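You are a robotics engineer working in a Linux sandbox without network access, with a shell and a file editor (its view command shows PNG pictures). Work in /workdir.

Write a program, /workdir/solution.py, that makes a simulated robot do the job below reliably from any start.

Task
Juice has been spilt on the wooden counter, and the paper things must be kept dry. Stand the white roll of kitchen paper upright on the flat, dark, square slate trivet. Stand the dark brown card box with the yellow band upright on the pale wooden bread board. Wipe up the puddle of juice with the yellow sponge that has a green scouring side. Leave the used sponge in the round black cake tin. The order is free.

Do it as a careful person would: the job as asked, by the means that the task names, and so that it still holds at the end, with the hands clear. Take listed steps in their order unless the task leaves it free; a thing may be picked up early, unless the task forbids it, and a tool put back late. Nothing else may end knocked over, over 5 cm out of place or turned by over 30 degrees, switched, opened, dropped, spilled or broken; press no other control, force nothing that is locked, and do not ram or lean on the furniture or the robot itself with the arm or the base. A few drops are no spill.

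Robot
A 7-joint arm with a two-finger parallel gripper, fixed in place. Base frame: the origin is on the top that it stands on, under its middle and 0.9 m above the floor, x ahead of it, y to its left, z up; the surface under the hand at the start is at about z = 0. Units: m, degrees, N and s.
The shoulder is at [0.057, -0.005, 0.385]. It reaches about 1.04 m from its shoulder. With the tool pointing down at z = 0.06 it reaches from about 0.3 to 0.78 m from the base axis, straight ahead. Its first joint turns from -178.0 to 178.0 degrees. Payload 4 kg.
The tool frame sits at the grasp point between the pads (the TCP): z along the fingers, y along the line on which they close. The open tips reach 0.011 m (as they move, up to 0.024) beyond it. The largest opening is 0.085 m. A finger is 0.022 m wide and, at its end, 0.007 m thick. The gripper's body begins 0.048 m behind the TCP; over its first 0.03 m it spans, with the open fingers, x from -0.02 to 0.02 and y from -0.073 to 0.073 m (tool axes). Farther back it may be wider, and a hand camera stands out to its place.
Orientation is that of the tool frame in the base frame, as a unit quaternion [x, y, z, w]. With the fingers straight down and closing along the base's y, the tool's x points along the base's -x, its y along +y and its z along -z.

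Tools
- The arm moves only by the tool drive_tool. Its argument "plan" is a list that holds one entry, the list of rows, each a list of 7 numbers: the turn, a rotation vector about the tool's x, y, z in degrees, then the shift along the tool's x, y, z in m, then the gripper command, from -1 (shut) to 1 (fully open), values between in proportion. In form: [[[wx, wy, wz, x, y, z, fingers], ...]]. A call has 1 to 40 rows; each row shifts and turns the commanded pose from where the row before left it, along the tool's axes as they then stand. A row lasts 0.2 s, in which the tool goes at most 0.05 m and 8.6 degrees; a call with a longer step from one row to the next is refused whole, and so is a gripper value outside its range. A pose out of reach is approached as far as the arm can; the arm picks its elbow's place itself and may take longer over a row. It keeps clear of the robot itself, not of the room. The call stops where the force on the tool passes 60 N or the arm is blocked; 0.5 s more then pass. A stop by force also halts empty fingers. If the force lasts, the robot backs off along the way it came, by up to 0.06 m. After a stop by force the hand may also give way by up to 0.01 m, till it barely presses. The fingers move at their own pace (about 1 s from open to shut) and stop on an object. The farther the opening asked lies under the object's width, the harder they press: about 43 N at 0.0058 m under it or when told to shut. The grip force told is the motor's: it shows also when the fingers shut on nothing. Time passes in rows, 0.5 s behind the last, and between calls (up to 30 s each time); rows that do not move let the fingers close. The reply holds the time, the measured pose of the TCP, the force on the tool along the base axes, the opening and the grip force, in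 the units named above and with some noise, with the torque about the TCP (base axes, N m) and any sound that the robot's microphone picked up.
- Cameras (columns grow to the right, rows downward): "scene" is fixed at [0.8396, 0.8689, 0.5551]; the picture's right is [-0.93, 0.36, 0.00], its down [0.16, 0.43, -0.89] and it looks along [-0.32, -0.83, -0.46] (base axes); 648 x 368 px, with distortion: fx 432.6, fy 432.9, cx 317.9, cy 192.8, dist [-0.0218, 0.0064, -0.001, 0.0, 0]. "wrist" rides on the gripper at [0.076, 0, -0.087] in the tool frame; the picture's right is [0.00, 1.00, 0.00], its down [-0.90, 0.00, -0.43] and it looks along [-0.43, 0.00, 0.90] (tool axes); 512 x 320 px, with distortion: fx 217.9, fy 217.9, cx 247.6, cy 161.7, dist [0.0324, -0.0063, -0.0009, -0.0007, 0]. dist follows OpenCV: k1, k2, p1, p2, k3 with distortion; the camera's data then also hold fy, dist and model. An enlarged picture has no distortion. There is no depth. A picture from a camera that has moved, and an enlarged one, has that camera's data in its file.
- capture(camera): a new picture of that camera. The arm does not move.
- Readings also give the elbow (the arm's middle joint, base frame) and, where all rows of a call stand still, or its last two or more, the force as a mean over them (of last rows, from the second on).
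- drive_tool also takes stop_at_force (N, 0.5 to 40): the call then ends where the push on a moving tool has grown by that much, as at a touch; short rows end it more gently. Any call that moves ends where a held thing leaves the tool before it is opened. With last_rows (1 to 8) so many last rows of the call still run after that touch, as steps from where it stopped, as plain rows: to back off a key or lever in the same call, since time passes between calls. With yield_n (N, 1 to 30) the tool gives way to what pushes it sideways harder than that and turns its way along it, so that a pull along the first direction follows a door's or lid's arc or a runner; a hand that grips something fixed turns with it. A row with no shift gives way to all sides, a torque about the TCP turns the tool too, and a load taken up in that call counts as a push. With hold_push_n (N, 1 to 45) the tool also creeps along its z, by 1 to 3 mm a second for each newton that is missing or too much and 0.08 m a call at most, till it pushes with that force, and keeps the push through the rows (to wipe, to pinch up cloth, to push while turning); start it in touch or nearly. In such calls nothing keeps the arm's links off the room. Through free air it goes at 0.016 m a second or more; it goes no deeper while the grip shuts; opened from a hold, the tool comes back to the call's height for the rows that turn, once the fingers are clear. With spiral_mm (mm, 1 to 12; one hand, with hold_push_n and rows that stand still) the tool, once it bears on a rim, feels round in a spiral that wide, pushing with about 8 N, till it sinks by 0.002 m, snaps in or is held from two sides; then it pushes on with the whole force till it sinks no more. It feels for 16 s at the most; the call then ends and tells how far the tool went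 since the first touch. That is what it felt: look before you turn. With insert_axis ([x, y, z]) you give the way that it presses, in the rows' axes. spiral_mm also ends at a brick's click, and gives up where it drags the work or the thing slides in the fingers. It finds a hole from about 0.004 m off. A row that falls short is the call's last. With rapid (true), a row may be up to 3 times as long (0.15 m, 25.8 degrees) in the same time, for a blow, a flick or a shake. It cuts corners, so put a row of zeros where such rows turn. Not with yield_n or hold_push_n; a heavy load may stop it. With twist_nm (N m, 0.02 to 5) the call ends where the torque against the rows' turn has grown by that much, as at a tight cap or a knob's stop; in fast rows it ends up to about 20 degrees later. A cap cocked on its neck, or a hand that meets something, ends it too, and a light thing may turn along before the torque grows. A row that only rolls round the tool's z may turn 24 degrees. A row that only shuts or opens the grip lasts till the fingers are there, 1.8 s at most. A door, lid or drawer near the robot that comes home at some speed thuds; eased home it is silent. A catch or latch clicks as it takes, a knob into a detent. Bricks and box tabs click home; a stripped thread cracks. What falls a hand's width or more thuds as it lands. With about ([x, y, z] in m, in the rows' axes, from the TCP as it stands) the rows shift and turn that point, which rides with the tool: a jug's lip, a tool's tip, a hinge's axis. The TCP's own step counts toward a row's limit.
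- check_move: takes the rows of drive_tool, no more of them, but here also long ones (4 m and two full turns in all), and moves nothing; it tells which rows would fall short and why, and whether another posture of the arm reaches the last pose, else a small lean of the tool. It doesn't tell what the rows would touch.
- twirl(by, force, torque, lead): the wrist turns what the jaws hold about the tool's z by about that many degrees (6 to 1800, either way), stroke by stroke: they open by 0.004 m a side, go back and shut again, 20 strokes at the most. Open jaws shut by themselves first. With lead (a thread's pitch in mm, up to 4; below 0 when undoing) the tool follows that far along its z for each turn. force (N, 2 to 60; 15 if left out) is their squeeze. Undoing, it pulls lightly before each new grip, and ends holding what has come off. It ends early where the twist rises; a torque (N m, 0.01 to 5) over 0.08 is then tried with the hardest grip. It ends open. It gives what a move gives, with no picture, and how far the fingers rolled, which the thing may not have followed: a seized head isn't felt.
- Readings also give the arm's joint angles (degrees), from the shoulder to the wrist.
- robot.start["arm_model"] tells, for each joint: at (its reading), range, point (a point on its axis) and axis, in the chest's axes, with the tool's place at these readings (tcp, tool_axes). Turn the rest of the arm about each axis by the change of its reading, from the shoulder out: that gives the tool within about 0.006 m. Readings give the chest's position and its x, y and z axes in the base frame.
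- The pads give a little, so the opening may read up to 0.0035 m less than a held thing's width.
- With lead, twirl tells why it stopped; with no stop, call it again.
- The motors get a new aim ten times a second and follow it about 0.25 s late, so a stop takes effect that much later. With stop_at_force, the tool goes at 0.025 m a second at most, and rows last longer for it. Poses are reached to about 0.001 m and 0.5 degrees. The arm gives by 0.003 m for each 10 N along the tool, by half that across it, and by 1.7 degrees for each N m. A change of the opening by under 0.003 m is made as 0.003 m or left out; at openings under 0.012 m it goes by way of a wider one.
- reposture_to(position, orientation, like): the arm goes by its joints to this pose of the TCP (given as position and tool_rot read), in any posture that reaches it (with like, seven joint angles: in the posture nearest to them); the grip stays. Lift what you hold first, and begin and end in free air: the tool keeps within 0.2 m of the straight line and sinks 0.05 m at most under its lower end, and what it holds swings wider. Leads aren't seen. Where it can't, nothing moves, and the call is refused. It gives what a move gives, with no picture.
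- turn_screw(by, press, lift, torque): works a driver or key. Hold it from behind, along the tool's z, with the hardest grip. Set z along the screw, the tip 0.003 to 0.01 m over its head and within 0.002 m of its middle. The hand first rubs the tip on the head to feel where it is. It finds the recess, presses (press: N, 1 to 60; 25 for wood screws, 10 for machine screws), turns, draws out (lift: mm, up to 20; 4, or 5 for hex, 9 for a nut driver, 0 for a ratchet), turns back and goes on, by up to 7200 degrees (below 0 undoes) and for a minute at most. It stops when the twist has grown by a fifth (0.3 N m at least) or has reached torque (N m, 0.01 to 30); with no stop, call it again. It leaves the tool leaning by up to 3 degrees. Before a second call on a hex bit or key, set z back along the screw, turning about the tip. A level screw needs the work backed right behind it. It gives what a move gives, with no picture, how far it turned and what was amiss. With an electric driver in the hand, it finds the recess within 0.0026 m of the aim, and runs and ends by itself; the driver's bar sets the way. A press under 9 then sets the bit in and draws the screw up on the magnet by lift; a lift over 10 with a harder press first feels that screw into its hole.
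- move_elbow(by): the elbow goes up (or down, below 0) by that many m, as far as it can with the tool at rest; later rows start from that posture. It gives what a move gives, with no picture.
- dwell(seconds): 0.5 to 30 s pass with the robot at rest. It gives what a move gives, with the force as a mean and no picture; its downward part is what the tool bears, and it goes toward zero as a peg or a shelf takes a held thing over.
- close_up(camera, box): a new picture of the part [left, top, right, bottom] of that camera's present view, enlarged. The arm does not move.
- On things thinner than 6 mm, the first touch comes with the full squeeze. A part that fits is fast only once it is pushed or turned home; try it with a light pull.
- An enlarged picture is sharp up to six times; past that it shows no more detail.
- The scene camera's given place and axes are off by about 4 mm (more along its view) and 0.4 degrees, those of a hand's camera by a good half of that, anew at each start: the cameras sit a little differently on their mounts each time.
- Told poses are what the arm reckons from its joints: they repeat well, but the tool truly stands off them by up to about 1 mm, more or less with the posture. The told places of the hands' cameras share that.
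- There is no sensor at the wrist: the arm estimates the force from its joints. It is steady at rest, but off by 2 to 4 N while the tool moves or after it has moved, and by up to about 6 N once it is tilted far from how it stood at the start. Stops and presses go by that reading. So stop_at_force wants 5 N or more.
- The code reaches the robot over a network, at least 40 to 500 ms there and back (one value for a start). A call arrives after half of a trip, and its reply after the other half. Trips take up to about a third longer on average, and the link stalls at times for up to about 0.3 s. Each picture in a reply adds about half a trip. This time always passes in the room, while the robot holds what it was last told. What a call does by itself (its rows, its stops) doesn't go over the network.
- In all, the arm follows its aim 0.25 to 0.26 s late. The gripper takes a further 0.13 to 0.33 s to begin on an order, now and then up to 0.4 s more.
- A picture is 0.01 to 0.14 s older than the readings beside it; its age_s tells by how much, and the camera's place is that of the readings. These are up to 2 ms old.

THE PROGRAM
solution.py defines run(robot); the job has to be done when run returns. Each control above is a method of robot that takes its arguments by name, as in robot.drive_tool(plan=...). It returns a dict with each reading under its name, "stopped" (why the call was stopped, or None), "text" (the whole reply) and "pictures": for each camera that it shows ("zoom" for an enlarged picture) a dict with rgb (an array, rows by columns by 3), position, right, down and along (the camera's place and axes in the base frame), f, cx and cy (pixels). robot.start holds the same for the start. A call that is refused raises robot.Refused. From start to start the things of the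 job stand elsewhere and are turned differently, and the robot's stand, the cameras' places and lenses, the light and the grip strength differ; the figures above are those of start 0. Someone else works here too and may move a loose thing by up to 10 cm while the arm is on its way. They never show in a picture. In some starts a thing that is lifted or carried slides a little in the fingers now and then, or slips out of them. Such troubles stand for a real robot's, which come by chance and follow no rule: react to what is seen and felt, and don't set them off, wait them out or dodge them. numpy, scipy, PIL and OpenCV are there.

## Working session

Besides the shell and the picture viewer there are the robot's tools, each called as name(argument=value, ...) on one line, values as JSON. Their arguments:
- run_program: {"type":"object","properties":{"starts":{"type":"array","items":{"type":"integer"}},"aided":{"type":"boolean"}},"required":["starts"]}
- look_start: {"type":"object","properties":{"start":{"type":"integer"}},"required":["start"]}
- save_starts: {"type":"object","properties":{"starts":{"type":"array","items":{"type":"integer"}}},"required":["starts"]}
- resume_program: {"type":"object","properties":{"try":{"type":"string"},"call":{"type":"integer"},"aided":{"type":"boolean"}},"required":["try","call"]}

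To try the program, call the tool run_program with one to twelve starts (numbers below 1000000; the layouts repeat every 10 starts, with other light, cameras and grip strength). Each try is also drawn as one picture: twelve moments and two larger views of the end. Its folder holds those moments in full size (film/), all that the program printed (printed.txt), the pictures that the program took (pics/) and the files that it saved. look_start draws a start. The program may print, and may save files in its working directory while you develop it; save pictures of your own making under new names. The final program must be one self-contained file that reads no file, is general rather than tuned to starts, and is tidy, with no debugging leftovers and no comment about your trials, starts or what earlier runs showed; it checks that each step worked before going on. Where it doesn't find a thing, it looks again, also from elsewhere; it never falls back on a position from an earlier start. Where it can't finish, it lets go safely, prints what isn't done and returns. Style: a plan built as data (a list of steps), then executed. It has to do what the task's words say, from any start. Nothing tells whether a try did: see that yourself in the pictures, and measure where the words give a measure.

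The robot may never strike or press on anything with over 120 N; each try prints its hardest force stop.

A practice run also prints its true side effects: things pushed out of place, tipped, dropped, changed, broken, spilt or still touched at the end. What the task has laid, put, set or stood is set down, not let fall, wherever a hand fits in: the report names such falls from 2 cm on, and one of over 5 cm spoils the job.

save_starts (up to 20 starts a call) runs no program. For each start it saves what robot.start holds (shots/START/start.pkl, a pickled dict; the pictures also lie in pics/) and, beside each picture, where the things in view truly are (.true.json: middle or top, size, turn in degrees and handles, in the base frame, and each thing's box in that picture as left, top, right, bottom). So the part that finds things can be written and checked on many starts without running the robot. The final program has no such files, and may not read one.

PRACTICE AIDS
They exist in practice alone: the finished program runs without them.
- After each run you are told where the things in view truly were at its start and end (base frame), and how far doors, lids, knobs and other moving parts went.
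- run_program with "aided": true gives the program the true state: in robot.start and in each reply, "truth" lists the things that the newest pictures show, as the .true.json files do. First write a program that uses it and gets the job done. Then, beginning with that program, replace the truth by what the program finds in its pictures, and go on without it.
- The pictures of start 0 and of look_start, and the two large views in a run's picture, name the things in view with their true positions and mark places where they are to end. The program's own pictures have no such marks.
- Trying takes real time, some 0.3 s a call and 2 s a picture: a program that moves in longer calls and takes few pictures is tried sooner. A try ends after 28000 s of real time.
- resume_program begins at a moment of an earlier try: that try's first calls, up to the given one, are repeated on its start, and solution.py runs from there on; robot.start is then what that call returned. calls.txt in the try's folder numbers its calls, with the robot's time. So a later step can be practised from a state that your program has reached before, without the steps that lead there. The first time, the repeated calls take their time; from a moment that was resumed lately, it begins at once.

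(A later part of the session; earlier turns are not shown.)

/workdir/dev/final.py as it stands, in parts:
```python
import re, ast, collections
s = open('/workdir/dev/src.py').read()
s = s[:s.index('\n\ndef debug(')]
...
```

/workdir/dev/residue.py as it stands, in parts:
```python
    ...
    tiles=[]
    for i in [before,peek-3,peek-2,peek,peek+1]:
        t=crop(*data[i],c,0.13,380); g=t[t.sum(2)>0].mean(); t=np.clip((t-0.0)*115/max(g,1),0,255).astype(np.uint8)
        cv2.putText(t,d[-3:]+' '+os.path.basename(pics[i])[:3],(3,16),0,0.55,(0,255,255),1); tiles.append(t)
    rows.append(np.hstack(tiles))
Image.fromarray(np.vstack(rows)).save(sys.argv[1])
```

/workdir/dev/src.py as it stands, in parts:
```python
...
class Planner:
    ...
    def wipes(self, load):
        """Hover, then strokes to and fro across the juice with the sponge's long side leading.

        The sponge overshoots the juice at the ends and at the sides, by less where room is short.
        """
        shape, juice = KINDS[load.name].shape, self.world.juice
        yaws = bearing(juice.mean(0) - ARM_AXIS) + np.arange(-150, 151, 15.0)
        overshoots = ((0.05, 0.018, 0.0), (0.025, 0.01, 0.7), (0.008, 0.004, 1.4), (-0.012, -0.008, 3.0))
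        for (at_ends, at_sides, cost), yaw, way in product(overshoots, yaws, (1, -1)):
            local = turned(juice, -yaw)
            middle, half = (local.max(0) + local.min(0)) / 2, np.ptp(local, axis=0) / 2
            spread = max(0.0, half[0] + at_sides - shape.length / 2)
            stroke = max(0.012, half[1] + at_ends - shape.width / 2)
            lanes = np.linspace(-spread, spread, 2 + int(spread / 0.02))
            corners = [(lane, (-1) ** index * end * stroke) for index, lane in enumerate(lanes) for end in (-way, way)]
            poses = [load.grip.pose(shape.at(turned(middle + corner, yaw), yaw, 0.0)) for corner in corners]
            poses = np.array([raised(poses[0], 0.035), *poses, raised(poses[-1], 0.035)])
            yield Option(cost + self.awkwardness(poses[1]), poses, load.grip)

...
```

View /tmp/res_a.png

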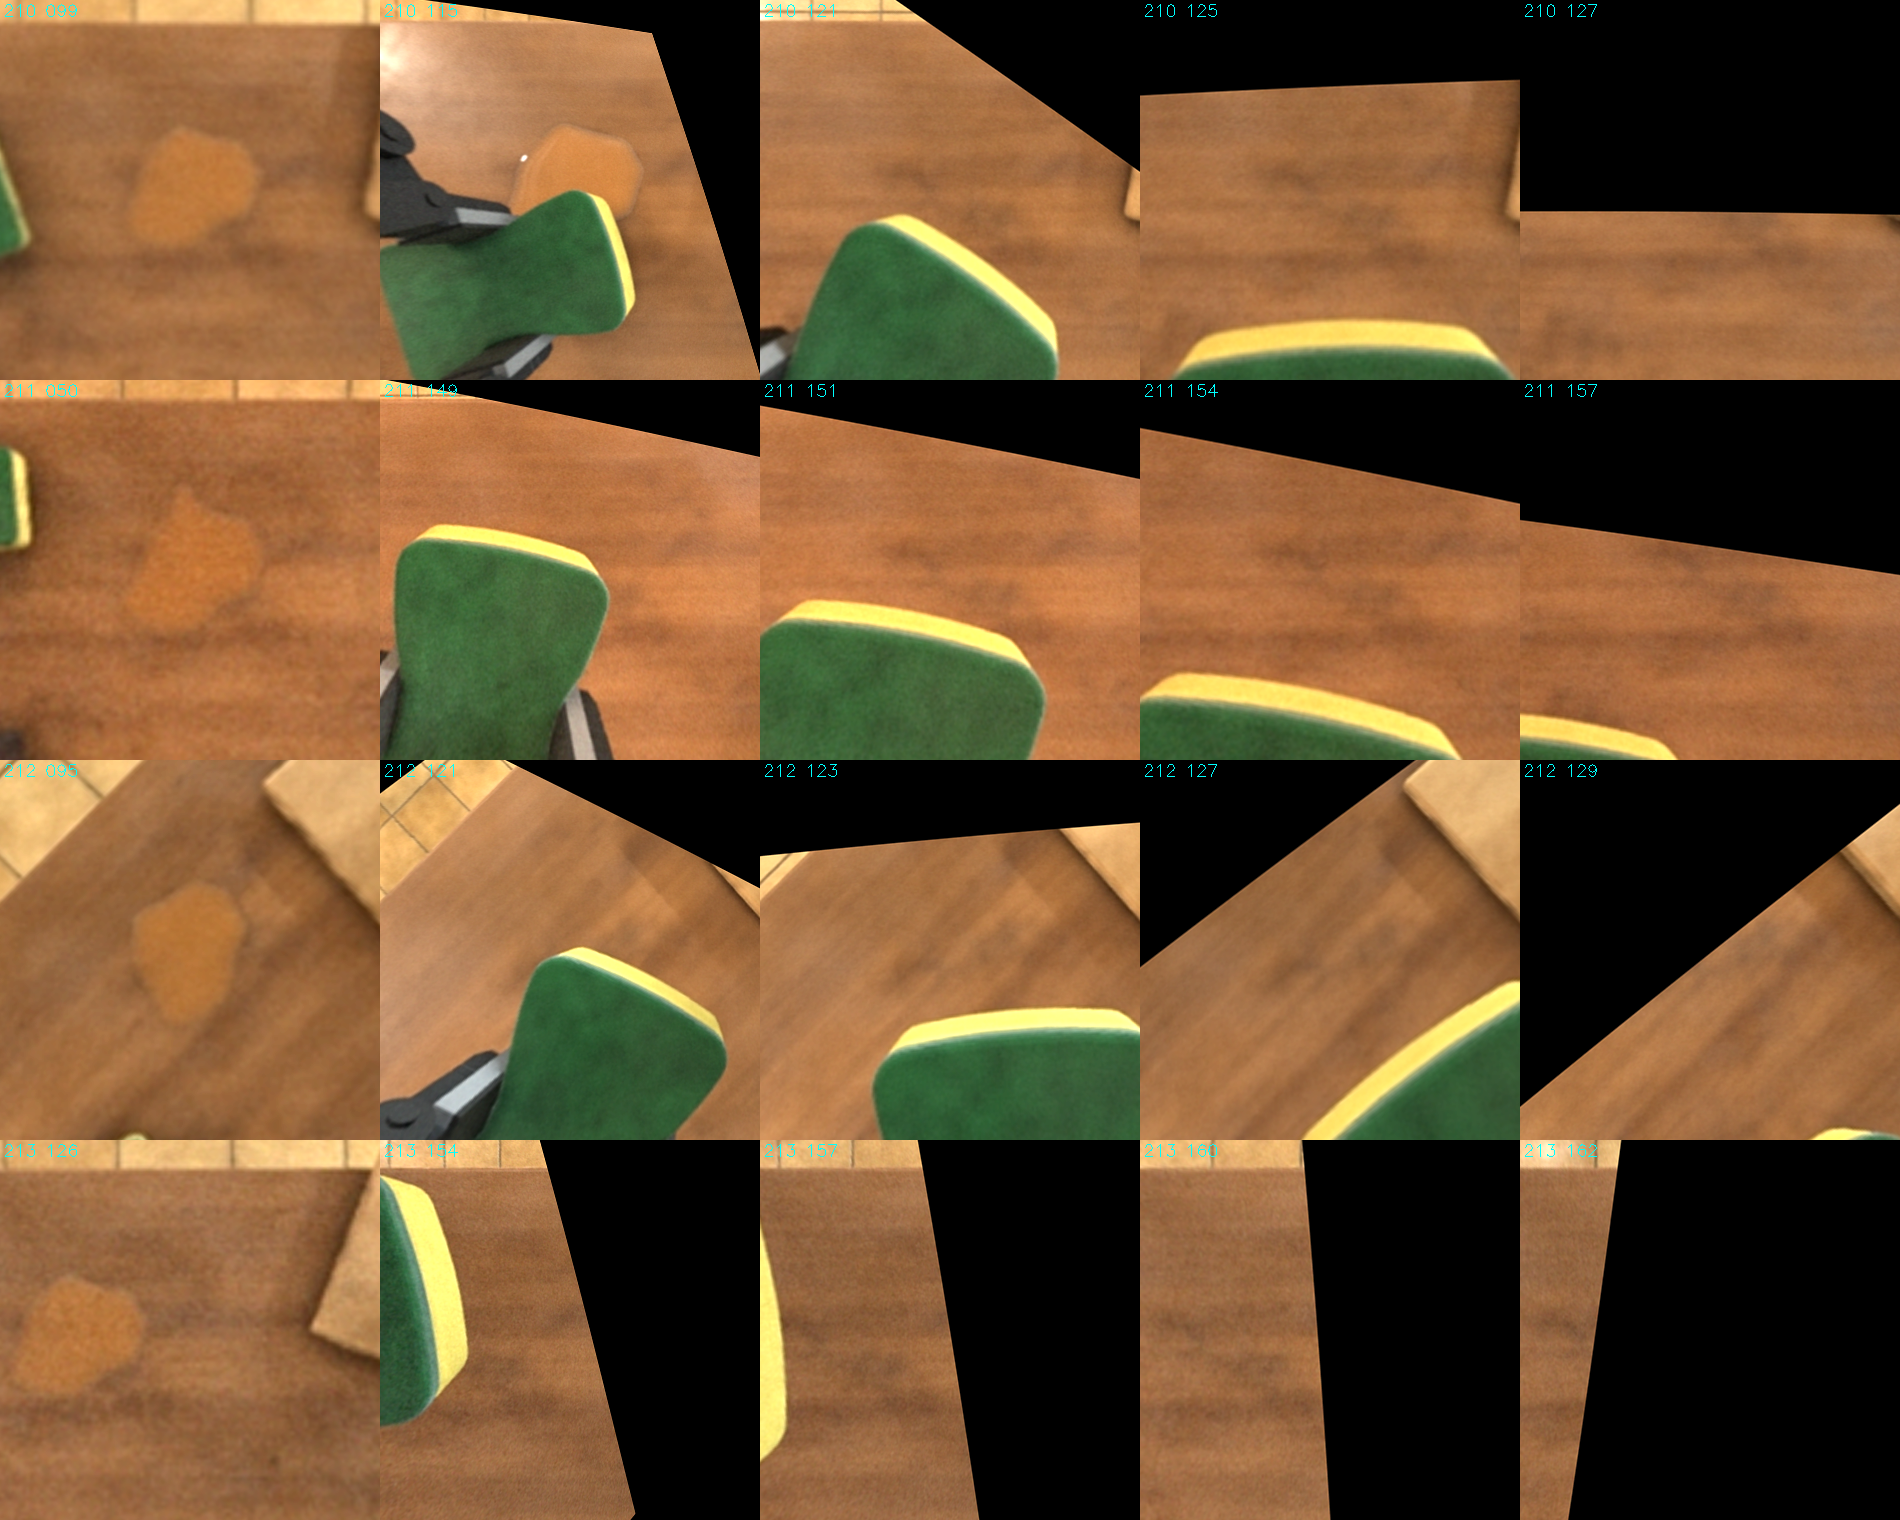

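View /tmp/res_b.png

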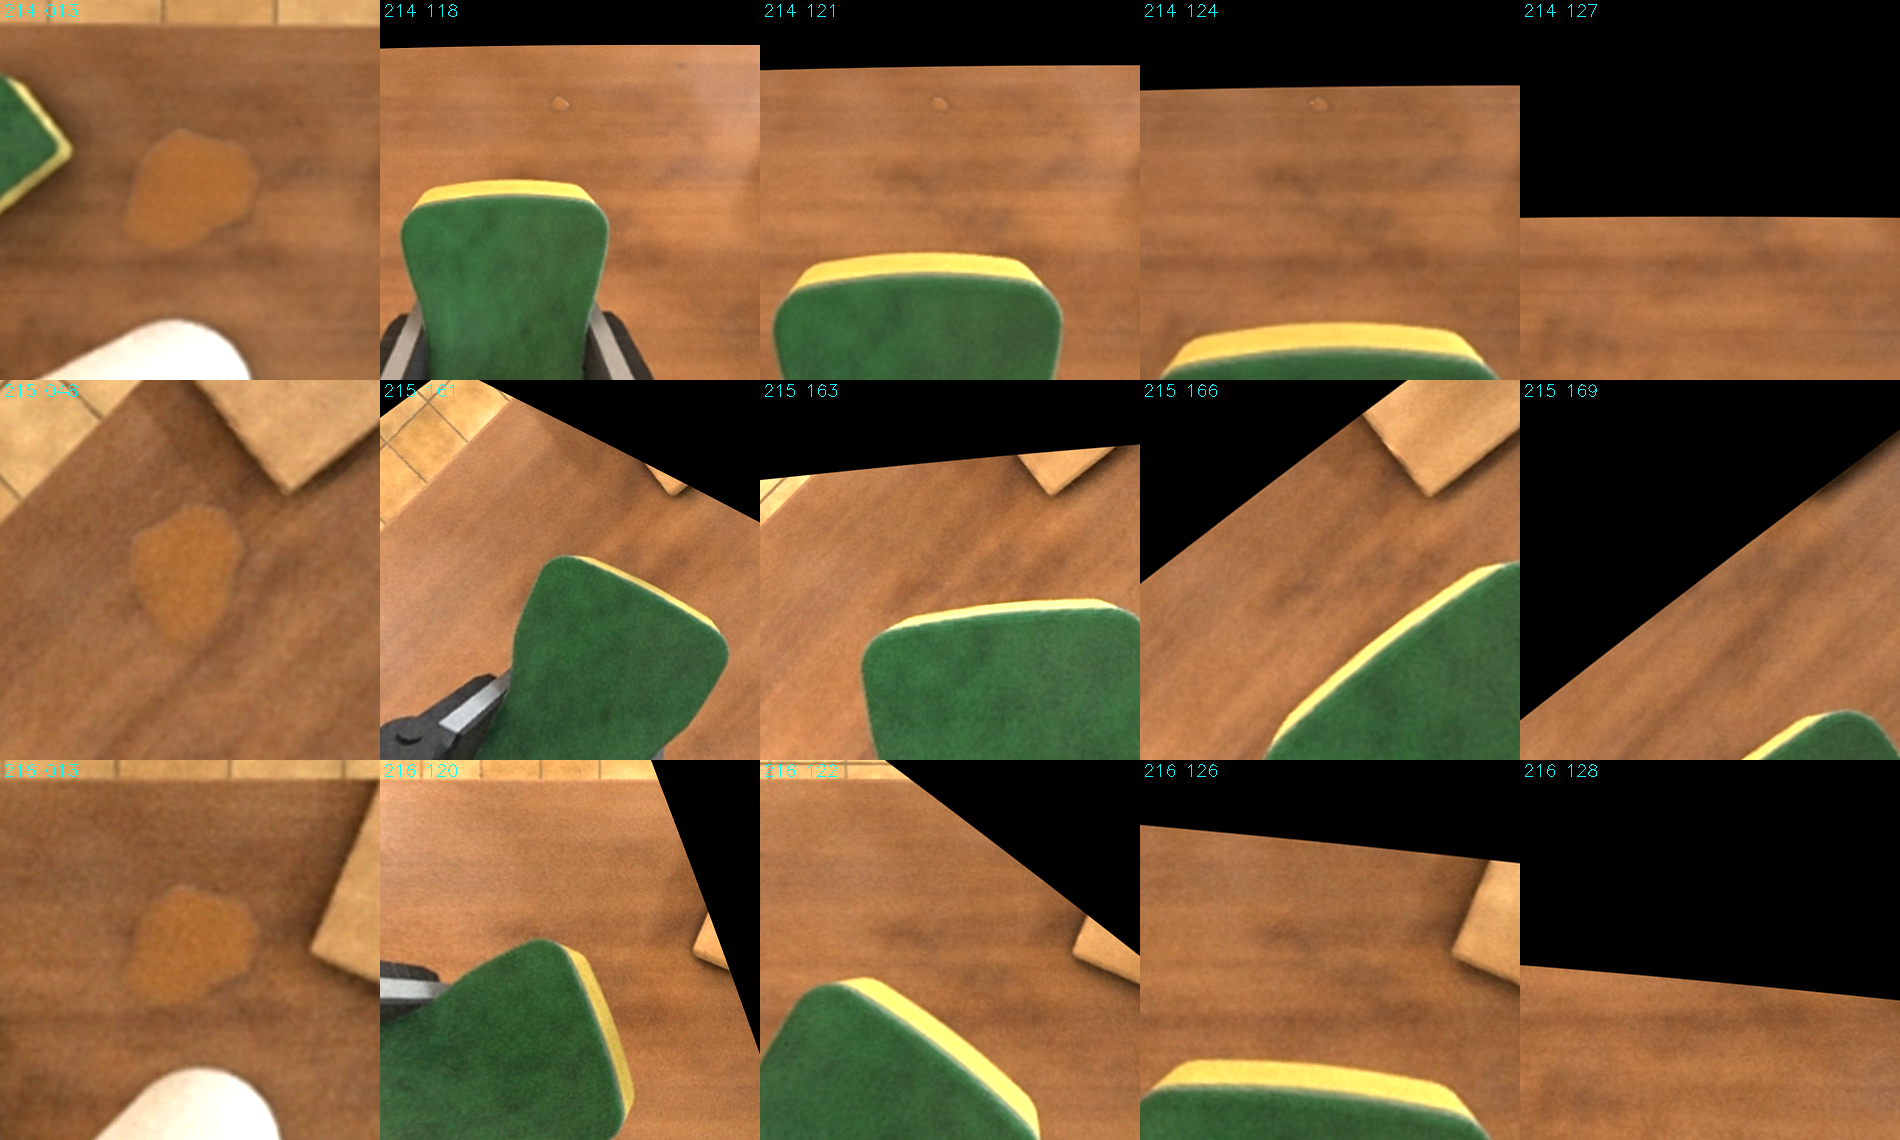

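View /tmp/res_c.png

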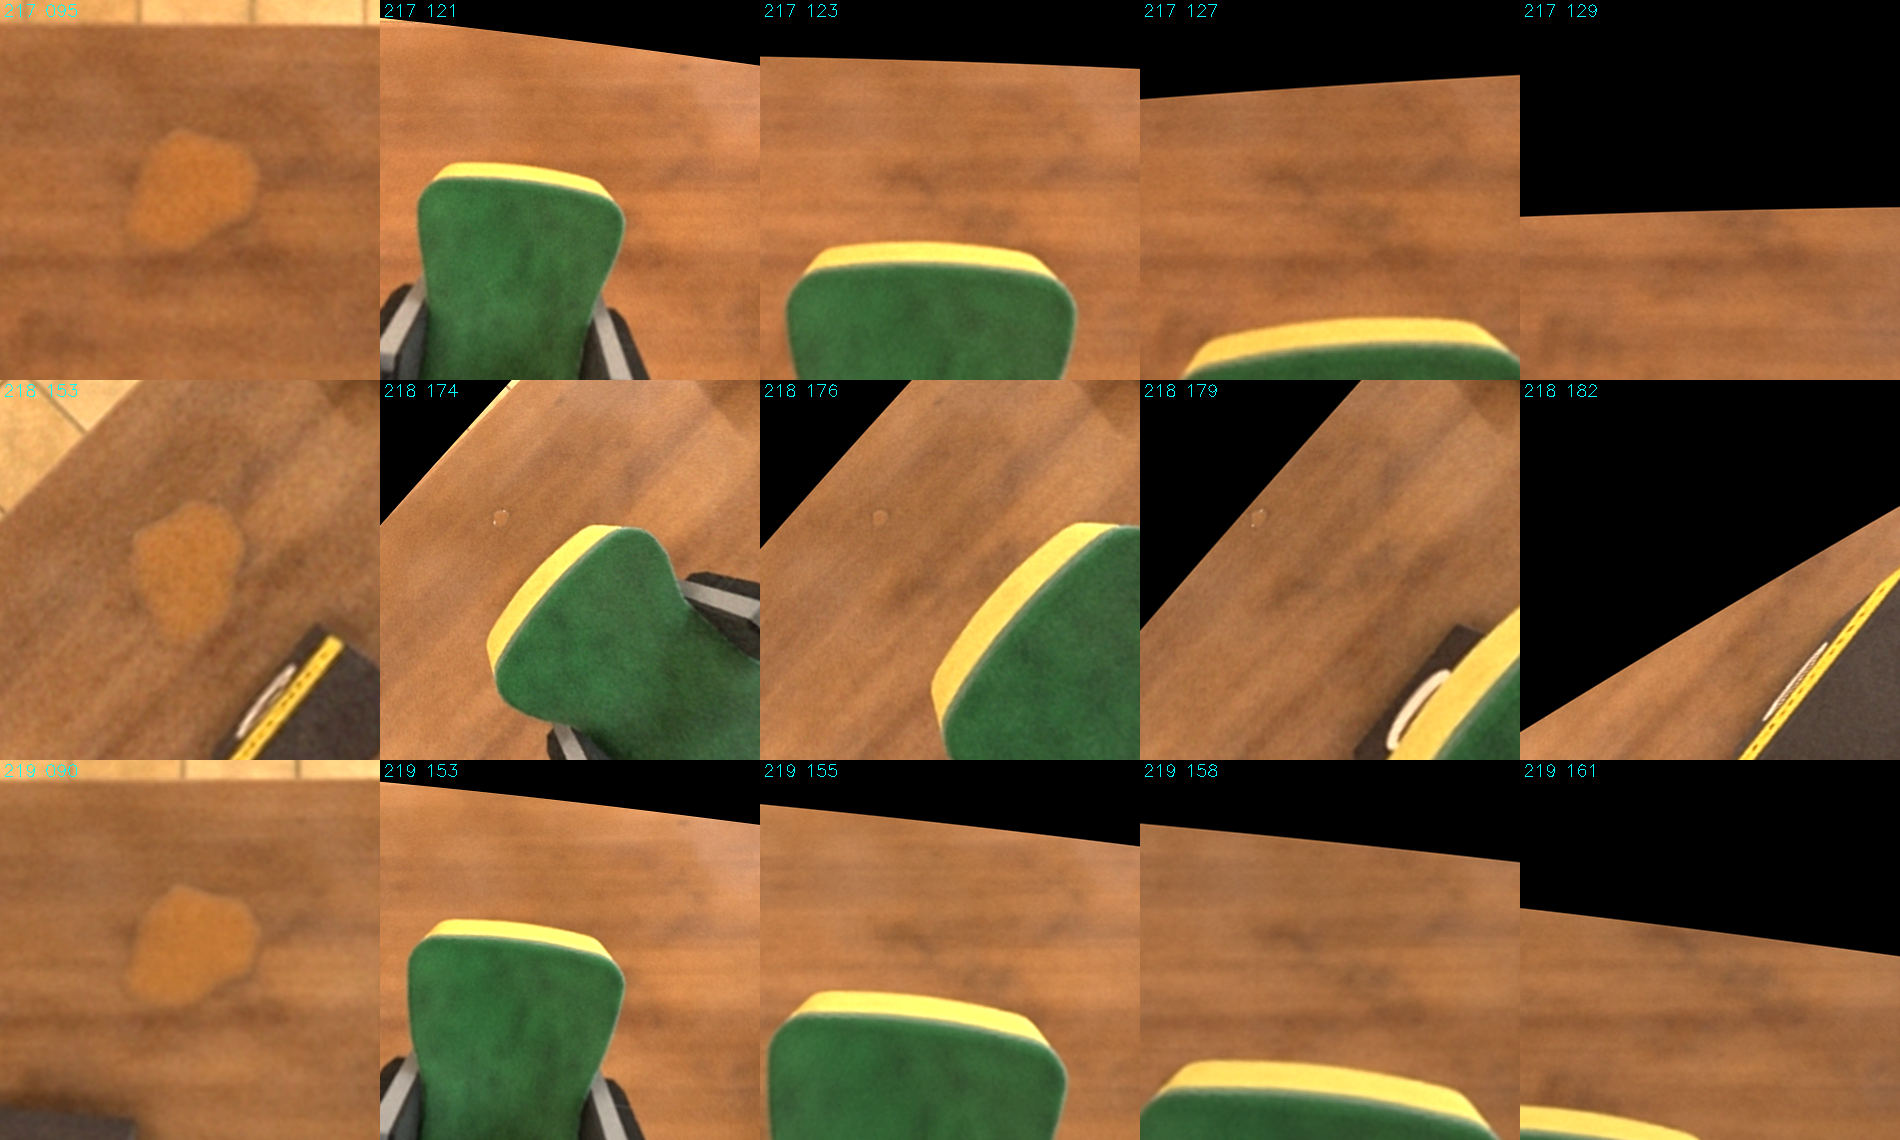

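```bash
cd /workdir && python - <<'EOF'
p='dev/src.py'
s=open(p).read()
old='''        The sponge overshoots the juice at the ends and at the sides, by less where room is short.
'''
new='''        The first stroke goes through the middle, so that the others gather what it presses out at its sides.
        The sponge overshoots the juice at the ends and at the sides, by less where room is short.
'''
assert s.count(old)==1; s=s.replace(old,new)
old='''        overshoots = ((0.05, 0.018, 0.0), (0.025, 0.01, 0.7), (0.008, 0.004, 1.4), (-0.012, -0.008, 3.0))
'''
new='''        overshoots = ((0.05, 0.03, 0.0), (0.04, 0.02, 0.3), (0.025, 0.01, 0.7), (0.008, 0.004, 1.4),
                      (-0.012, -0.008, 3.0))
'''
assert s.count(old)==1; s=s.replace(old,new)
old='''            lanes = np.linspace(-spread, spread, 2 + int(spread / 0.02))
'''
new='''            lanes = [0.0, *np.linspace(-spread, spread, 2 + int(spread / 0.03))]
'''
assert s.count(old)==1; s=s.replace(old,new)
open(p,'w').write(s)
EOF
python dev/final.py && diff dev/final_v2.py solution.py; cp solution.py dev/final_v3.py; md5sum solution.py; sed -n 1,25p dev/fake.py
```

```text
unused: ['_', '__init__', 'run']
1405 lines; longest 120
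1038a1039
>         The first stroke goes through the middle, so that the others gather what it presses out at its sides.
1043c1044,1045
<         overshoots = ((0.05, 0.018, 0.0), (0.025, 0.01, 0.7), (0.008, 0.004, 1.4), (-0.012, -0.008, 3.0))
---
>         overshoots = ((0.05, 0.03, 0.0), (0.04, 0.02, 0.3), (0.025, 0.01, 0.7), (0.008, 0.004, 1.4),
>                       (-0.012, -0.008, 3.0))
1049c1051
<             lanes = np.linspace(-spread, spread, 2 + int(spread / 0.02))
---
>             lanes = [0.0, *np.linspace(-spread, spread, 2 + int(spread / 0.03))]
57e61ce43057fd467d3ee2b456d2b4b3  solution.py
"""offline planner test: kinematic robot, true world"""
import sys,time,pickle; sys.path.insert(0,'dev')
import numpy as np, src as S, truth as TR
from scipy.spatial.transform import Rotation as Rot
np.set_printoptions(precision=3,suppress=True,linewidth=200)
TOAST={0:0.811,1:0.911,3:0.911,4:0.861,6:0.911,7:1.011,9:0.961,2:1.011,5:1.011,8:0.911}
class Robot:
    class Refused(Exception): pass
    def __init__(s,l):
        s.start=pickle.load(open(f'shots/{l}/start.pkl','rb')); s.k=S.Arm(s); s.q=np.radians(s.start['joint angles']); s.p=np.array(s.start['position']); s.R=Rot.from_quat(s.start['tool_rot']); s.op=0.085; s.log=[]; s.rows=0; s.width=0
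    def st(s,stopped=None): return {'position':s.p.tolist(),'tool_rot':s.R.as_quat().tolist(),'joint angles':np.degrees(s.q).tolist(),'opening':s.op,'stopped':stopped,'contact_force':[0,0,0],'grip_force':20 if s.width and s.op==s.width else 0}
    def drive_tool(s,plan,**kw):
        rows=plan[0]; assert 0<len(rows)<=40
        if kw.get('stop_at_force')==6: rows=rows[:-2]
        for r in rows:
            assert np.linalg.norm(r[:3])<=8.6 and np.linalg.norm(r[3:6])<=.05,r
            s.p=s.p+s.R.apply(r[3:6]); s.R=s.R*Rot.from_rotvec(r[:3],degrees=True); y,pt,_=s.R.as_euler('ZYX',degrees=True)
            q=s.k.inverse(s.q,np.r_[s.p,y,-pt]); assert q is not None,('unreach',s.p); s.q=q; s.log.append(np.degrees(q)); s.rows+=1
            w=(r[6]+1)*0.0425; s.op=max(w,s.width) if w<0.046 else w
        return s.st()
    def capture(s,camera): return {'pictures':{'wrist':None}}
    def reposture_to(s,position,orientation,like):
        s.p=np.array(position); s.R=Rot.from_quat(orientation); s.q=np.radians(like); return s.st()
def made(l,rng):
    U=rng.uniform; a=rng.choice([0,0,45]); d=rng.choice([.279,.329,.379]); to_=rng.choice([.811,.861,.911,.911,.961,1.011,1.011]+([1.061] if FAR else []))
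```

```bash
cd /workdir && sed -n 25,200p dev/fake.py | tail -32 | cut -c1-220; nproc
```

```text
        def take_in(s,v): pass
        def watch(s,n): return True
        def look(s,v,target=None): return True
        def get_bearings(s):
            w.is_wiped=False; s.world=w; s.planner=S.Planner(s.arm,w); s.arm.straighten(s.survey_pose(w.counter,*S.SURVEYS[0][-1])); w.map_juice=lambda v: w.wet.fill(False)
        def pick(s,name,*a):
            r.width={'roll':.03,'box':.045,'sponge':.047}[name]; base.pick(s,name,*a); ev.append('%s%d'%(name[0],s.load.grip.tilt))
        def push_clear(s,name,task):
            c=s.planner.choose; got=[]
            s.planner.choose=lambda *a,**k:(got.append(c(*a,**k)),got[-1])[1]
            sv=s.survey; s.survey=lambda:None
            try: base.push_clear(s,name,task)
            finally: s.planner.choose=c; s.survey=sv
            o=got[-1][0]; w.things[name]=S.Load(name,o.grip).standing(o.poses[2],0.); ev.append('push'); sv()
        def let_go(s, rise):
            r.width=0; base.let_go(s, rise)
    base=JOB; S.Job=J; S.PLAN=[p._replace(act=getattr(J,p.act.__name__)) for p in PLAN]
    t=time.time()
    if verbose: print({k:(v.xy.round(3),round(v.yaw)) for k,v in w.things.items()})
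    S.run(r); L=np.array(r.log); T=w.things
    off=[round(np.linalg.norm(T[a].xy-T[b].xy)*1000) if a in T else None for a,b in(('roll','trivet'),('box','board'),('sponge','tin'))]
    print(l,seed,' '.join(e[:60] for e in ev),off,'q2min %.0f q3 %.0f q5 %.0f q7 %.0f'%(L[:,1].min(),*np.abs(L[:,[2,4,6]]).max(0)),'rows',r.rows,'%.0fs'%(time.time()-t),flush=True)
JOB,PLAN=S.Job,S.PLAN
if __name__=='__main__':
    if sys.argv[1]=='base':
        for l in range(10): trial(l,0,[])
    elif sys.argv[1]=='gen':
        for seed in range(int(sys.argv[2]),int(sys.argv[3])): trial(10,seed,[])
    elif sys.argv[1]=='one': trial(int(sys.argv[2]),int(sys.argv[3]),list(S.KINDS) if int(sys.argv[3]) else [],True)
    else:
        for seed in range(int(sys.argv[1]),int(sys.argv[2])):
            for l in range(10): trial(l,seed,list(S.KINDS))
2
```

run_program(starts=[214,218,220,221,222,223,224,225,226,227,228,229])

```text
start 214: the program ran to its end; ended at 229 s after 122 calls; force stops 0; side effects: none; picture: runs/032_start214/film.png
truly, at the start (base frame, m): kitchen roll middle [0.537, -0.005, 0.135], turned 11.0 degrees; trivet middle [0.57, -0.17, 0.004], turned 180.0 degrees; chicory box middle [0.344, 0.025, 0.08], turned 142.0 degrees; bread board middle [0.862, 0.135, 0.007], turned -27.0 degrees; sponge middle [0.413, 0.16, 0.016]; cake tin middle [0.35, -0.17, 0.038], turned 180.0 degrees; toaster lever middle [0.83, -0.1, 0.125], slid to -0.0 (shut 0.0, open 0.076); toaster middle [0.861, -0.1, 0.095], turned -90.0 degrees
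truly, at the end (base frame, m): kitchen roll middle [0.569, -0.169, 0.143], turned 7.0 degrees; trivet middle [0.57, -0.17, 0.004], turned 180.0 degrees; chicory box middle [0.859, 0.133, 0.094], turned -6.0 degrees; bread board middle [0.862, 0.135, 0.007], turned -27.0 degrees; sponge middle [0.347, -0.172, 0.02]; cake tin middle [0.35, -0.17, 0.038], turned 180.0 degrees; toaster lever middle [0.83, -0.1, 0.125], slid to -0.0 (shut 0.0, open 0.076); toaster middle [0.861, -0.1, 0.095], turned -90.0 degrees
truly, parts that move: toaster lever slides from 0 (shut) to 76 (open) mm: -0 at the start, -0 to -0 on the way, -0 at the end; toaster browning dial turns from 0 (shut) to 250 (open) degrees: 100 at the start, 100 to 100 on the way, 100 at the end; toaster cancel button slides from 0 (shut) to 2 (open) mm: -0 at the start, -0 to -0 on the way, -0 at the end
Now: stand the kitchen roll on the trivet
Now: stand the box on the bread board
Now: wipe up the juice with the sponge
Now: leave the sponge in the cake tin
All done.

start 218: the program ran to its end; ended at 330 s after 153 calls; force stops 0; side effects: none; picture: runs/032_start218/film.png
truly, at the start (base frame, m): kitchen roll middle [0.414, 0.44, 0.135], turned 137.0 degrees; trivet middle [0.559, 0.318, 0.004], turned -135.0 degrees; chicory box middle [0.245, 0.388, 0.08], turned -56.0 degrees; bread board middle [0.528, 0.797, 0.007], turned -139.0 degrees; sponge middle [0.079, 0.264, 0.016]; cake tin middle [0.403, 0.163, 0.038], turned -135.0 degrees; toaster browning dial middle [0.616, 0.432, 0.038], turned to 100.0 degrees (shut 0.0, open 250.0); toaster cancel button middle [0.576, 0.477, 0.038], slid to -0.0 (shut 0.0, open 0.002)
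truly, at the end (base frame, m): kitchen roll middle [0.558, 0.32, 0.143], turned 137.0 degrees; trivet middle [0.559, 0.318, 0.004], turned -135.0 degrees; chicory box middle [0.526, 0.797, 0.094], turned -120.0 degrees; bread board middle [0.528, 0.797, 0.007], turned -139.0 degrees; sponge middle [0.402, 0.159, 0.02]; cake tin middle [0.403, 0.163, 0.038], turned -135.0 degrees; toaster lever middle [0.693, 0.551, 0.125], slid to -0.0 (shut 0.0, open 0.076)
truly, parts that move: toaster browning dial turns from 0 (shut) to 250 (open) degrees: 100 at the start, 100 to 100 on the way, 100 at the end; toaster cancel button slides from 0 (shut) to 2 (open) mm: -0 at the start, -0 to -0 on the way, -0 at the end; toaster lever slides from 0 (shut) to 76 (open) mm: -0 at the start, -0 to -0 on the way, -0 at the end
Now: stand the kitchen roll on the trivet
Now: stand the box on the bread board
Now: wipe up the juice with the sponge
Now: leave the sponge in the cake tin
All done.

start 220: the program ran to its end; ended at 245 s after 125 calls; force stops 0; side effects: none; picture: runs/032_start220/film.png
truly, at the start (base frame, m): kitchen roll middle [0.504, 0.0, 0.135], turned 180.0 degrees; trivet middle [0.52, -0.17, 0.004], turned 180.0 degrees; chicory box middle [0.253, 0.151, 0.08], turned 89.0 degrees; bread board middle [0.776, 0.165, 0.007], turned 169.0 degrees; sponge middle [0.341, 0.133, 0.016]; cake tin middle [0.3, -0.17, 0.038], turned -180.0 degrees; toaster browning dial middle [0.641, -0.13, 0.038], turned to 100.0 degrees (shut 0.0, open 250.0); toaster cancel button middle [0.644, -0.07, 0.038], slid to -0.0 (shut 0.0, open 0.002)
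truly, at the end (base frame, m): kitchen roll middle [0.518, -0.166, 0.143], turned 171.0 degrees; trivet middle [0.52, -0.17, 0.004], turned 180.0 degrees; chicory box middle [0.773, 0.168, 0.094], turned -167.0 degrees; bread board middle [0.776, 0.165, 0.007], turned 169.0 degrees; sponge middle [0.297, -0.171, 0.02]; cake tin middle [0.3, -0.17, 0.038], turned -180.0 degrees; toaster lever middle [0.78, -0.1, 0.125], slid to -0.0 (shut 0.0, open 0.076); toaster middle [0.811, -0.1, 0.095], turned -90.0 degrees
truly, parts that move: toaster browning dial turns from 0 (shut) to 250 (open) degrees: 100 at the start, 100 to 100 on the way, 100 at the end; toaster cancel button slides from 0 (shut) to 2 (open) mm: -0 at the start, -0 to -0 on the way, -0 at the end; toaster lever slides from 0 (shut) to 76 (open) mm: -0 at the start, -0 to -0 on the way, -0 at the end
Now: stand the kitchen roll on the trivet
Now: stand the box on the bread board
Now: wipe up the juice with the sponge
Now: leave the sponge in the cake tin
All done.

start 221: the program ran to its end; ended at 256 s after 123 calls; force stops 0; side effects: none; picture: runs/032_start221/film.png
truly, at the start (base frame, m): kitchen roll middle [0.573, -0.092, 0.135], turned -160.0 degrees; trivet middle [0.62, -0.27, 0.004], turned 180.0 degrees; chicory box middle [0.459, -0.131, 0.08], turned 92.0 degrees; bread board middle [0.951, 0.072, 0.007], turned -179.0 degrees; sponge middle [0.435, 0.08, 0.016]; cake tin middle [0.284, -0.139, 0.038], turned 2.0 degrees; toaster browning dial middle [0.741, -0.23, 0.038], turned to 100.0 degrees (shut 0.0, open 250.0); toaster cancel button middle [0.744, -0.17, 0.038], slid to -0.0 (shut 0.0, open 0.002); toaster lever middle [0.88, -0.2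, 0.125], slid to -0.0 (shut 0.0, open 0.076); toaster plug middle [0.86, -0.377, 0.09], turned 180.0 degrees
truly, at the end (base frame, m): kitchen roll middle [0.624, -0.269, 0.143], turned -156.0 degrees; trivet middle [0.62, -0.27, 0.004], turned 180.0 degrees; chicory box middle [0.891, 0.063, 0.094], turned 5.0 degrees; bread board middle [0.951, 0.072, 0.007], turned -179.0 degrees; sponge middle [0.293, -0.134, 0.02]; cake tin middle [0.284, -0.139, 0.038], turned 2.0 degrees; toaster lever middle [0.88, -0.2, 0.125], slid to -0.0 (shut 0.0, open 0.076); toaster middle [0.911, -0.2, 0.095], turned -90.0 degrees
truly, parts that move: toaster browning dial turns from 0 (shut) to 250 (open) degrees: 100 at the start, 100 to 100 on the way, 100 at the end; toaster cancel button slides from 0 (shut) to 2 (open) mm: -0 at the start, -0 to -0 on the way, -0 at the end; toaster lever slides from 0 (shut) to 76 (open) mm: -0 at the start, -0 to -0 on the way, -0 at the end
Now: stand the kitchen roll on the trivet
Now: stand the box on the bread board
Now: wipe up the juice with the sponge
Now: leave the sponge in the cake tin
All done.

start 222: the program ran to its end; ended at 301 s after 128 calls; force stops 0; side effects: none; picture: runs/032_start222/film.png
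truly, at the start (base frame, m): kitchen roll middle [0.568, 0.427, 0.135], turned -135.0 degrees; trivet middle [0.7, 0.318, 0.004], turned -135.0 degrees; chicory box middle [0.296, 0.225, 0.08], turned -57.0 degrees; bread board middle [0.676, 0.675, 0.007], turned -138.0 degrees; sponge middle [0.426, 0.34, 0.016]; cake tin middle [0.379, -0.003, 0.038], turned -128.0 degrees
truly, at the end (base frame, m): kitchen roll middle [0.696, 0.32, 0.143], turned -153.0 degrees; trivet middle [0.7, 0.318, 0.004], turned -135.0 degrees; chicory box middle [0.674, 0.679, 0.094], turned -132.0 degrees; bread board middle [0.676, 0.675, 0.007], turned -138.0 degrees; cake tin middle [0.379, -0.003, 0.038], turned -128.0 degrees; toaster lever middle [0.834, 0.551, 0.125], slid to -0.0 (shut 0.0, open 0.076); toaster browning dial middle [0.757, 0.432, 0.038], turned to 100.0 degrees (shut 0.0, open 250.0); toaster middle [0.856, 0.574, 0.095], turned -45.0 degrees
truly, parts that move: toaster lever slides from 0 (shut) to 76 (open) mm: -0 at the start, -0 to -0 on the way, -0 at the end; toaster browning dial turns from 0 (shut) to 250 (open) degrees: 100 at the start, 100 to 100 on the way, 100 at the end; toaster cancel button slides from 0 (shut) to 2 (open) mm: -0 at the start, -0 to -0 on the way, -0 at the end; apple juice bottle wire bail turns from 0 (shut) to 105 (open) degrees: 0 at the start, 0 to 0 on the way, 0 at the end
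Now: stand the kitchen roll on the trivet
Now: stand the box on the bread board
Now: wipe up the juice with the sponge
Now: leave the sponge in the cake tin
All done.

start 223: the program ran to its end; ended at 306 s after 154 calls; force stops 0; side effects: none; picture: runs/032_start223/film.png
truly, at the start (base frame, m): kitchen roll middle [0.604, -0.1, 0.135], turned 180.0 degrees; trivet middle [0.559, -0.284, 0.004], turned -172.0 degrees; chicory box middle [0.45, 0.049, 0.08], turned 46.0 degrees; bread board middle [0.922, 0.056, 0.007], turned -21.0 degrees; sponge middle [0.29, 0.059, 0.016]; cake tin middle [0.259, -0.206, 0.038], turned 119.0 degrees
truly, at the end (base frame, m): kitchen roll middle [0.56, -0.28, 0.143], turned -164.0 degrees; trivet middle [0.559, -0.284, 0.004], turned -172.0 degrees; chicory box middle [0.921, 0.059, 0.094], turned 4.0 degrees; bread board middle [0.922, 0.056, 0.007], turned -21.0 degrees; sponge middle [0.257, -0.202, 0.02]; cake tin middle [0.259, -0.206, 0.038], turned 119.0 degrees; toaster lever middle [0.88, -0.2, 0.125], slid to -0.0 (shut 0.0, open 0.076); toaster middle [0.911, -0.2, 0.095], turned -90.0 degrees; toaster browning dial middle [0.741, -0.23, 0.038], turned to 100.0 degrees (shut 0.0, open 250.0)
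truly, parts that move: toaster lever slides from 0 (shut) to 76 (open) mm: -0 at the start, -0 to -0 on the way, -0 at the end; toaster browning dial turns from 0 (shut) to 250 (open) degrees: 100 at the start, 100 to 100 on the way, 100 at the end; toaster cancel button slides from 0 (shut) to 2 (open) mm: -0 at the start, -0 to -0 on the way, -0 at the end
Now: stand the kitchen roll on the trivet
Now: stand the box on the bread board
Now: wipe up the juice with the sponge
Now: leave the sponge in the cake tin
All done.

start 224: the program ran to its end; ended at 242 s after 125 calls; force stops 0; side effects: none; picture: runs/032_start224/film.png
truly, at the start (base frame, m): kitchen roll middle [0.537, -0.005, 0.135], turned 11.0 degrees; trivet middle [0.57, -0.17, 0.004], turned 180.0 degrees; chicory box middle [0.344, 0.025, 0.08], turned 142.0 degrees; bread board middle [0.862, 0.135, 0.007], turned -27.0 degrees; sponge middle [0.413, 0.16, 0.016]; cake tin middle [0.35, -0.17, 0.038], turned 180.0 degrees; toaster browning dial middle [0.691, -0.13, 0.038], turned to 100.0 degrees (shut 0.0, open 250.0); toaster cancel button middle [0.694, -0.07, 0.038], slid to -0.0 (shut 0.0, open 0.002); toaster lever middle [0.83, -0.1, 0.125], slid to -0.0 (shut 0.0, open 0.076); toaster plug middle [0.81, -0.277, 0.09], turned 180.0 degrees; toaster middle [0.861, -0.1, 0.095], turned -90.0 degrees
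truly, at the end (base frame, m): kitchen roll middle [0.575, -0.171, 0.143], turned 9.0 degrees; trivet middle [0.57, -0.17, 0.004], turned 180.0 degrees; chicory box middle [0.868, 0.136, 0.094], turned -5.0 degrees; bread board middle [0.862, 0.135, 0.007], turned -27.0 degrees; sponge middle [0.357, -0.174, 0.02]; cake tin middle [0.35, -0.17, 0.038], turned 180.0 degrees; toaster lever middle [0.83, -0.1, 0.125], slid to -0.0 (shut 0.0, open 0.076); toaster middle [0.861, -0.1, 0.095], turned -90.0 degrees
truly, parts that move: toaster browning dial turns from 0 (shut) to 250 (open) degrees: 100 at the start, 100 to 100 on the way, 100 at the end; toaster cancel button slides from 0 (shut) to 2 (open) mm: -0 at the start, -0 to -0 on the way, -0 at the end; toaster lever slides from 0 (shut) to 76 (open) mm: -0 at the start, -0 to -0 on the way, -0 at the end
Now: stand the kitchen roll on the trivet
Now: stand the box on the bread board
Now: wipe up the juice with the sponge
Now: leave the sponge in the cake tin
All done.

start 225: the program ran to its end; ended at 424 s after 184 calls; force stops 0; side effects: none; picture: runs/032_start225/film.png
truly, at the start (base frame, m): kitchen roll middle [0.595, 0.441, 0.135], turned -47.0 degrees; trivet middle [0.711, 0.32, 0.004], turned 144.0 degrees; chicory box middle [0.571, 0.156, 0.08], turned -13.0 degrees; bread board middle [0.606, 0.722, 0.007], turned -142.0 degrees; sponge middle [0.169, 0.236, 0.016]; cake tin middle [0.402, 0.055, 0.038], turned 126.0 degrees
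truly, at the end (base frame, m): kitchen roll middle [0.704, 0.315, 0.143], turned -68.0 degrees; trivet middle [0.711, 0.32, 0.004], turned 144.0 degrees; chicory box middle [0.599, 0.718, 0.094], turned -127.0 degrees; bread board middle [0.606, 0.722, 0.007], turned -142.0 degrees; sponge middle [0.401, 0.053, 0.02]; cake tin middle [0.402, 0.055, 0.038], turned 126.0 degrees; toaster lever middle [0.834, 0.551, 0.125], slid to -0.0 (shut 0.0, open 0.076); toaster browning dial middle [0.757, 0.432, 0.038], turned to 100.0 degrees (shut 0.0, open 250.0); toaster middle [0.856, 0.574, 0.095], turned -45.0 degrees
truly, parts that move: toaster lever slides from 0 (shut) to 76 (open) mm: -0 at the start, -0 to -0 on the way, -0 at the end; toaster browning dial turns from 0 (shut) to 250 (open) degrees: 100 at the start, 100 to 100 on the way, 100 at the end; toaster cancel button slides from 0 (shut) to 2 (open) mm: -0 at the start, -0 to -0 on the way, -0 at the end
Now: stand the kitchen roll on the trivet
Now: stand the box on the bread board
Now: wipe up the juice with the sponge
Now: leave the sponge in the cake tin
  Trouble: there is no clear way within reach
Now: leave the sponge in the cake tin
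All done.

start 226: the program ran to its end; ended at 266 s after 125 calls; force stops 0; side effects: none; picture: runs/032_start226/film.png
truly, at the start (base frame, m): kitchen roll middle [0.604, -0.05, 0.135], turned 180.0 degrees; trivet middle [0.642, -0.218, 0.004], turned 93.0 degrees; chicory box middle [0.297, -0.024, 0.08], turned -94.0 degrees; bread board middle [0.846, 0.094, 0.007], turned 157.0 degrees; sponge middle [0.41, 0.01, 0.016]; cake tin middle [0.4, -0.22, 0.038], turned -180.0 degrees; toaster browning dial middle [0.741, -0.18, 0.038], turned to 100.0 degrees (shut 0.0, open 250.0); toaster cancel button middle [0.744, -0.12, 0.038], slid to -0.0 (shut 0.0, open 0.002); toaster lever middle [0.88, -0.15, 0.125], slid to -0.0 (shut 0.0, open 0.076); toaster plug middle [0.86, -0.327, 0.09], turned -180.0 degrees
truly, at the end (base frame, m): kitchen roll middle [0.638, -0.215, 0.143], turned 172.0 degrees; trivet middle [0.642, -0.218, 0.004], turned 93.0 degrees; chicory box middle [0.84, 0.094, 0.094], turned 173.0 degrees; bread board middle [0.846, 0.094, 0.007], turned 157.0 degrees; sponge middle [0.396, -0.222, 0.02]; cake tin middle [0.4, -0.22, 0.038], turned -180.0 degrees; toaster lever middle [0.88, -0.15, 0.125], slid to -0.0 (shut 0.0, open 0.076); toaster middle [0.911, -0.15, 0.095], turned -90.0 degrees
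truly, parts that move: toaster browning dial turns from 0 (shut) to 250 (open) degrees: 100 at the start, 100 to 100 on the way, 100 at the end; toaster cancel button slides from 0 (shut) to 2 (open) mm: -0 at the start, -0 to -0 on the way, -0 at the end; toaster lever slides from 0 (shut) to 76 (open) mm: -0 at the start, -0 to -0 on the way, -0 at the end
Now: stand the kitchen roll on the trivet
Now: stand the box on the bread board
Now: wipe up the juice with the sponge
Now: leave the sponge in the cake tin
All done.

start 227: the program ran to its end; ended at 246 s after 126 calls; force stops 0; side effects: none; picture: runs/032_start227/film.png
truly, at the start (base frame, m): kitchen roll middle [0.704, -0.1, 0.135], turned 180.0 degrees; trivet middle [0.72, -0.27, 0.004], turned 180.0 degrees; chicory box middle [0.319, -0.067, 0.08], turned 117.0 degrees; bread board middle [1.037, 0.061, 0.007], turned -12.0 degrees; sponge middle [0.453, -0.066, 0.016]; cake tin middle [0.5, -0.27, 0.038], turned 180.0 degrees
truly, at the end (base frame, m): kitchen roll middle [0.717, -0.267, 0.143], turned 160.0 degrees; trivet middle [0.72, -0.27, 0.004], turned 180.0 degrees; chicory box middle [0.976, 0.067, 0.094], turned 4.0 degrees; bread board middle [1.037, 0.061, 0.007], turned -12.0 degrees; sponge middle [0.499, -0.268, 0.02]; cake tin middle [0.5, -0.27, 0.038], turned 180.0 degrees; toaster lever middle [0.98, -0.2, 0.125], slid to -0.0 (shut 0.0, open 0.076); toaster middle [1.011, -0.2, 0.095], turned -90.0 degrees; toaster browning dial middle [0.841, -0.23, 0.038], turned to 100.0 degrees (shut 0.0, open 250.0)
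truly, parts that move: toaster browning dial turns from 0 (shut) to 250 (open) degrees: 100 at the start, 100 to 100 on the way, 100 at the end; toaster cancel button slides from 0 (shut) to 2 (open) mm: -0 at the start, -0 to -0 on the way, -0 at the end; toaster lever slides from 0 (shut) to 76 (open) mm: -0 at the start, -0 to -0 on the way, -0 at the end; apple juice bottle wire bail turns from 0 (shut) to 105 (open) degrees: 0 at the start, 0 to 0 on the way, 0 at the end
Now: stand the kitchen roll on the trivet
Now: stand the box on the bread board
Now: wipe up the juice with the sponge
Now: leave the sponge in the cake tin
All done.

start 228: the program ran to its end; ended at 321 s after 154 calls; force stops 0; side effects: none; picture: runs/032_start228/film.png
truly, at the start (base frame, m): kitchen roll middle [0.414, 0.44, 0.135], turned 137.0 degrees; trivet middle [0.559, 0.318, 0.004], turned -135.0 degrees; chicory box middle [0.245, 0.388, 0.08], turned -56.0 degrees; bread board middle [0.528, 0.797, 0.007], turned -139.0 degrees; sponge middle [0.079, 0.264, 0.016]; cake tin middle [0.403, 0.163, 0.038], turned -135.0 degrees; toaster browning dial middle [0.616, 0.432, 0.038], turned to 100.0 degrees (shut 0.0, open 250.0)
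truly, at the end (base frame, m): kitchen roll middle [0.558, 0.323, 0.143], turned 138.0 degrees; trivet middle [0.559, 0.318, 0.004], turned -135.0 degrees; chicory box middle [0.528, 0.798, 0.094], turned -120.0 degrees; bread board middle [0.528, 0.797, 0.007], turned -139.0 degrees; sponge middle [0.409, 0.158, 0.02]; cake tin middle [0.403, 0.163, 0.038], turned -135.0 degrees; toaster lever middle [0.693, 0.551, 0.125], slid to -0.0 (shut 0.0, open 0.076); toaster middle [0.715, 0.574, 0.095], turned -45.0 degrees; toaster browning dial middle [0.616, 0.432, 0.038], turned to 100.0 degrees (shut 0.0, open 250.0)
truly, parts that move: toaster browning dial turns from 0 (shut) to 250 (open) degrees: 100 at the start, 100 to 100 on the way, 100 at the end; toaster lever slides from 0 (shut) to 76 (open) mm: -0 at the start, -0 to -0 on the way, -0 at the end; toaster cancel button slides from 0 (shut) to 2 (open) mm: -0 at the start, -0 to -0 on the way, -0 at the end
Now: stand the kitchen roll on the trivet
Now: stand the box on the bread board
Now: wipe up the juice with the sponge
Now: leave the sponge in the cake tin
All done.

start 229: the program ran to its end; ended at 340 s after 153 calls; force stops 0; side effects: none; picture: runs/032_start229/film.png
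truly, at the start (base frame, m): kitchen roll middle [0.63, -0.037, 0.135], turned 6.0 degrees; trivet middle [0.67, -0.22, 0.004], turned 180.0 degrees; chicory box middle [0.52, -0.245, 0.08], turned 121.0 degrees; bread board middle [0.97, 0.104, 0.007], turned -180.0 degrees; sponge middle [0.399, 0.162, 0.016]; cake tin middle [0.333, -0.126, 0.038], turned 2.0 degrees
truly, at the end (base frame, m): kitchen roll middle [0.671, -0.217, 0.143], turned 5.0 degrees; trivet middle [0.67, -0.22, 0.004], turned 180.0 degrees; chicory box middle [0.964, 0.109, 0.094], turned 7.0 degrees; bread board middle [0.97, 0.104, 0.007], turned -180.0 degrees; sponge middle [0.341, -0.122, 0.02]; cake tin middle [0.333, -0.126, 0.038], turned 2.0 degrees; toaster lever middle [0.93, -0.15, 0.125], slid to -0.0 (shut 0.0, open 0.076); toaster middle [0.961, -0.15, 0.095], turned -90.0 degrees
truly, parts that move: toaster browning dial turns from 0 (shut) to 250 (open) degrees: 100 at the start, 100 to 100 on the way, 100 at the end; toaster cancel button slides from 0 (shut) to 2 (open) mm: -0 at the start, -0 to -0 on the way, -0 at the end; toaster lever slides from 0 (shut) to 76 (open) mm: -0 at the start, -0 to -0 on the way, -0 at the end
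Now: stand the kitchen roll on the trivet
Now: stand the box on the bread board
Now: wipe up the juice with the sponge
Now: leave the sponge in the cake tin
All done.
```

```bash
cd /workdir && sed -i 's/for i in \[before,peek-3,peek-2,peek,peek+1\]:/for i in [before,peek-2,peek]:/; s/c,0.13,380)/c,0.13,316)/' dev/residue.py && sed -i 's/^Image.fromarray(np.vstack(rows))/rows=[np.hstack(rows[i:i+2]) for i in range(0,len(rows),2)]\nImage.fromarray(np.vstack(rows))/' dev/residue.py && python dev/residue.py /tmp/res_d.png runs/032_start214 runs/032_start218 runs/032_start22[0-3]; python dev/residue.py /tmp/res_e.png runs/032_start22[4-9]; (timeout 500 python dev/fake.py gen 0 12 2>&1 | grep -v "^Now" | cut -c1-150)
```

```text
10 0 r0 b0 b48 s0 All done. [0, 0, 0] q2min 6 q3 44 q5 32 q7 110 rows 742 8s
10 1 r0 b0 b35 s0 All done. [0, 0, 0] q2min 9 q3 32 q5 29 q7 128 rows 659 8s
10 2 r0 b10 s0 All done. [0, 40, 0] q2min 8 q3 33 q5 24 q7 122 rows 513 6s
10 3 r0 b20 s0 All done. [0, 0, 0] q2min 6 q3 41 q5 36 q7 109 rows 537 4s
10 4 r0 b0 b48 s0 All done. [0, 10, 0] q2min 6 q3 44 q5 36 q7 135 rows 786 7s
10 5 r0 b0 s0 All done. [0, 10, 0] q2min 8 q3 43 q5 38 q7 121 rows 524 4s
10 6 r0 b20 s0 All done. [0, 0, 0] q2min 8 q3 44 q5 40 q7 133 rows 629 4s
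10 7 r0 b20 s0 All done. [0, 60, 0] q2min 6 q3 44 q5 43 q7 133 rows 569 3s
10 8 r0 b10 s0 All done. [0, 60, 0] q2min 7 q3 32 q5 24 q7 105 rows 524 5s
10 9 r0 b35 s0 All done. [0, 0, 0] q2min 6 q3 49 q5 58 q7 141 rows 568 5s
10 10 r0   Trouble: there is no clear way within reach b20 s0 All done. [0, 10, 0] q2min 6 q3 43 q5 40 q7 144 rows 607 6s
10 11 r0 b0 b48 s0 All done. [0, 0, 30] q2min 7 q3 28 q5 25 q7 112 rows 628 7s
```

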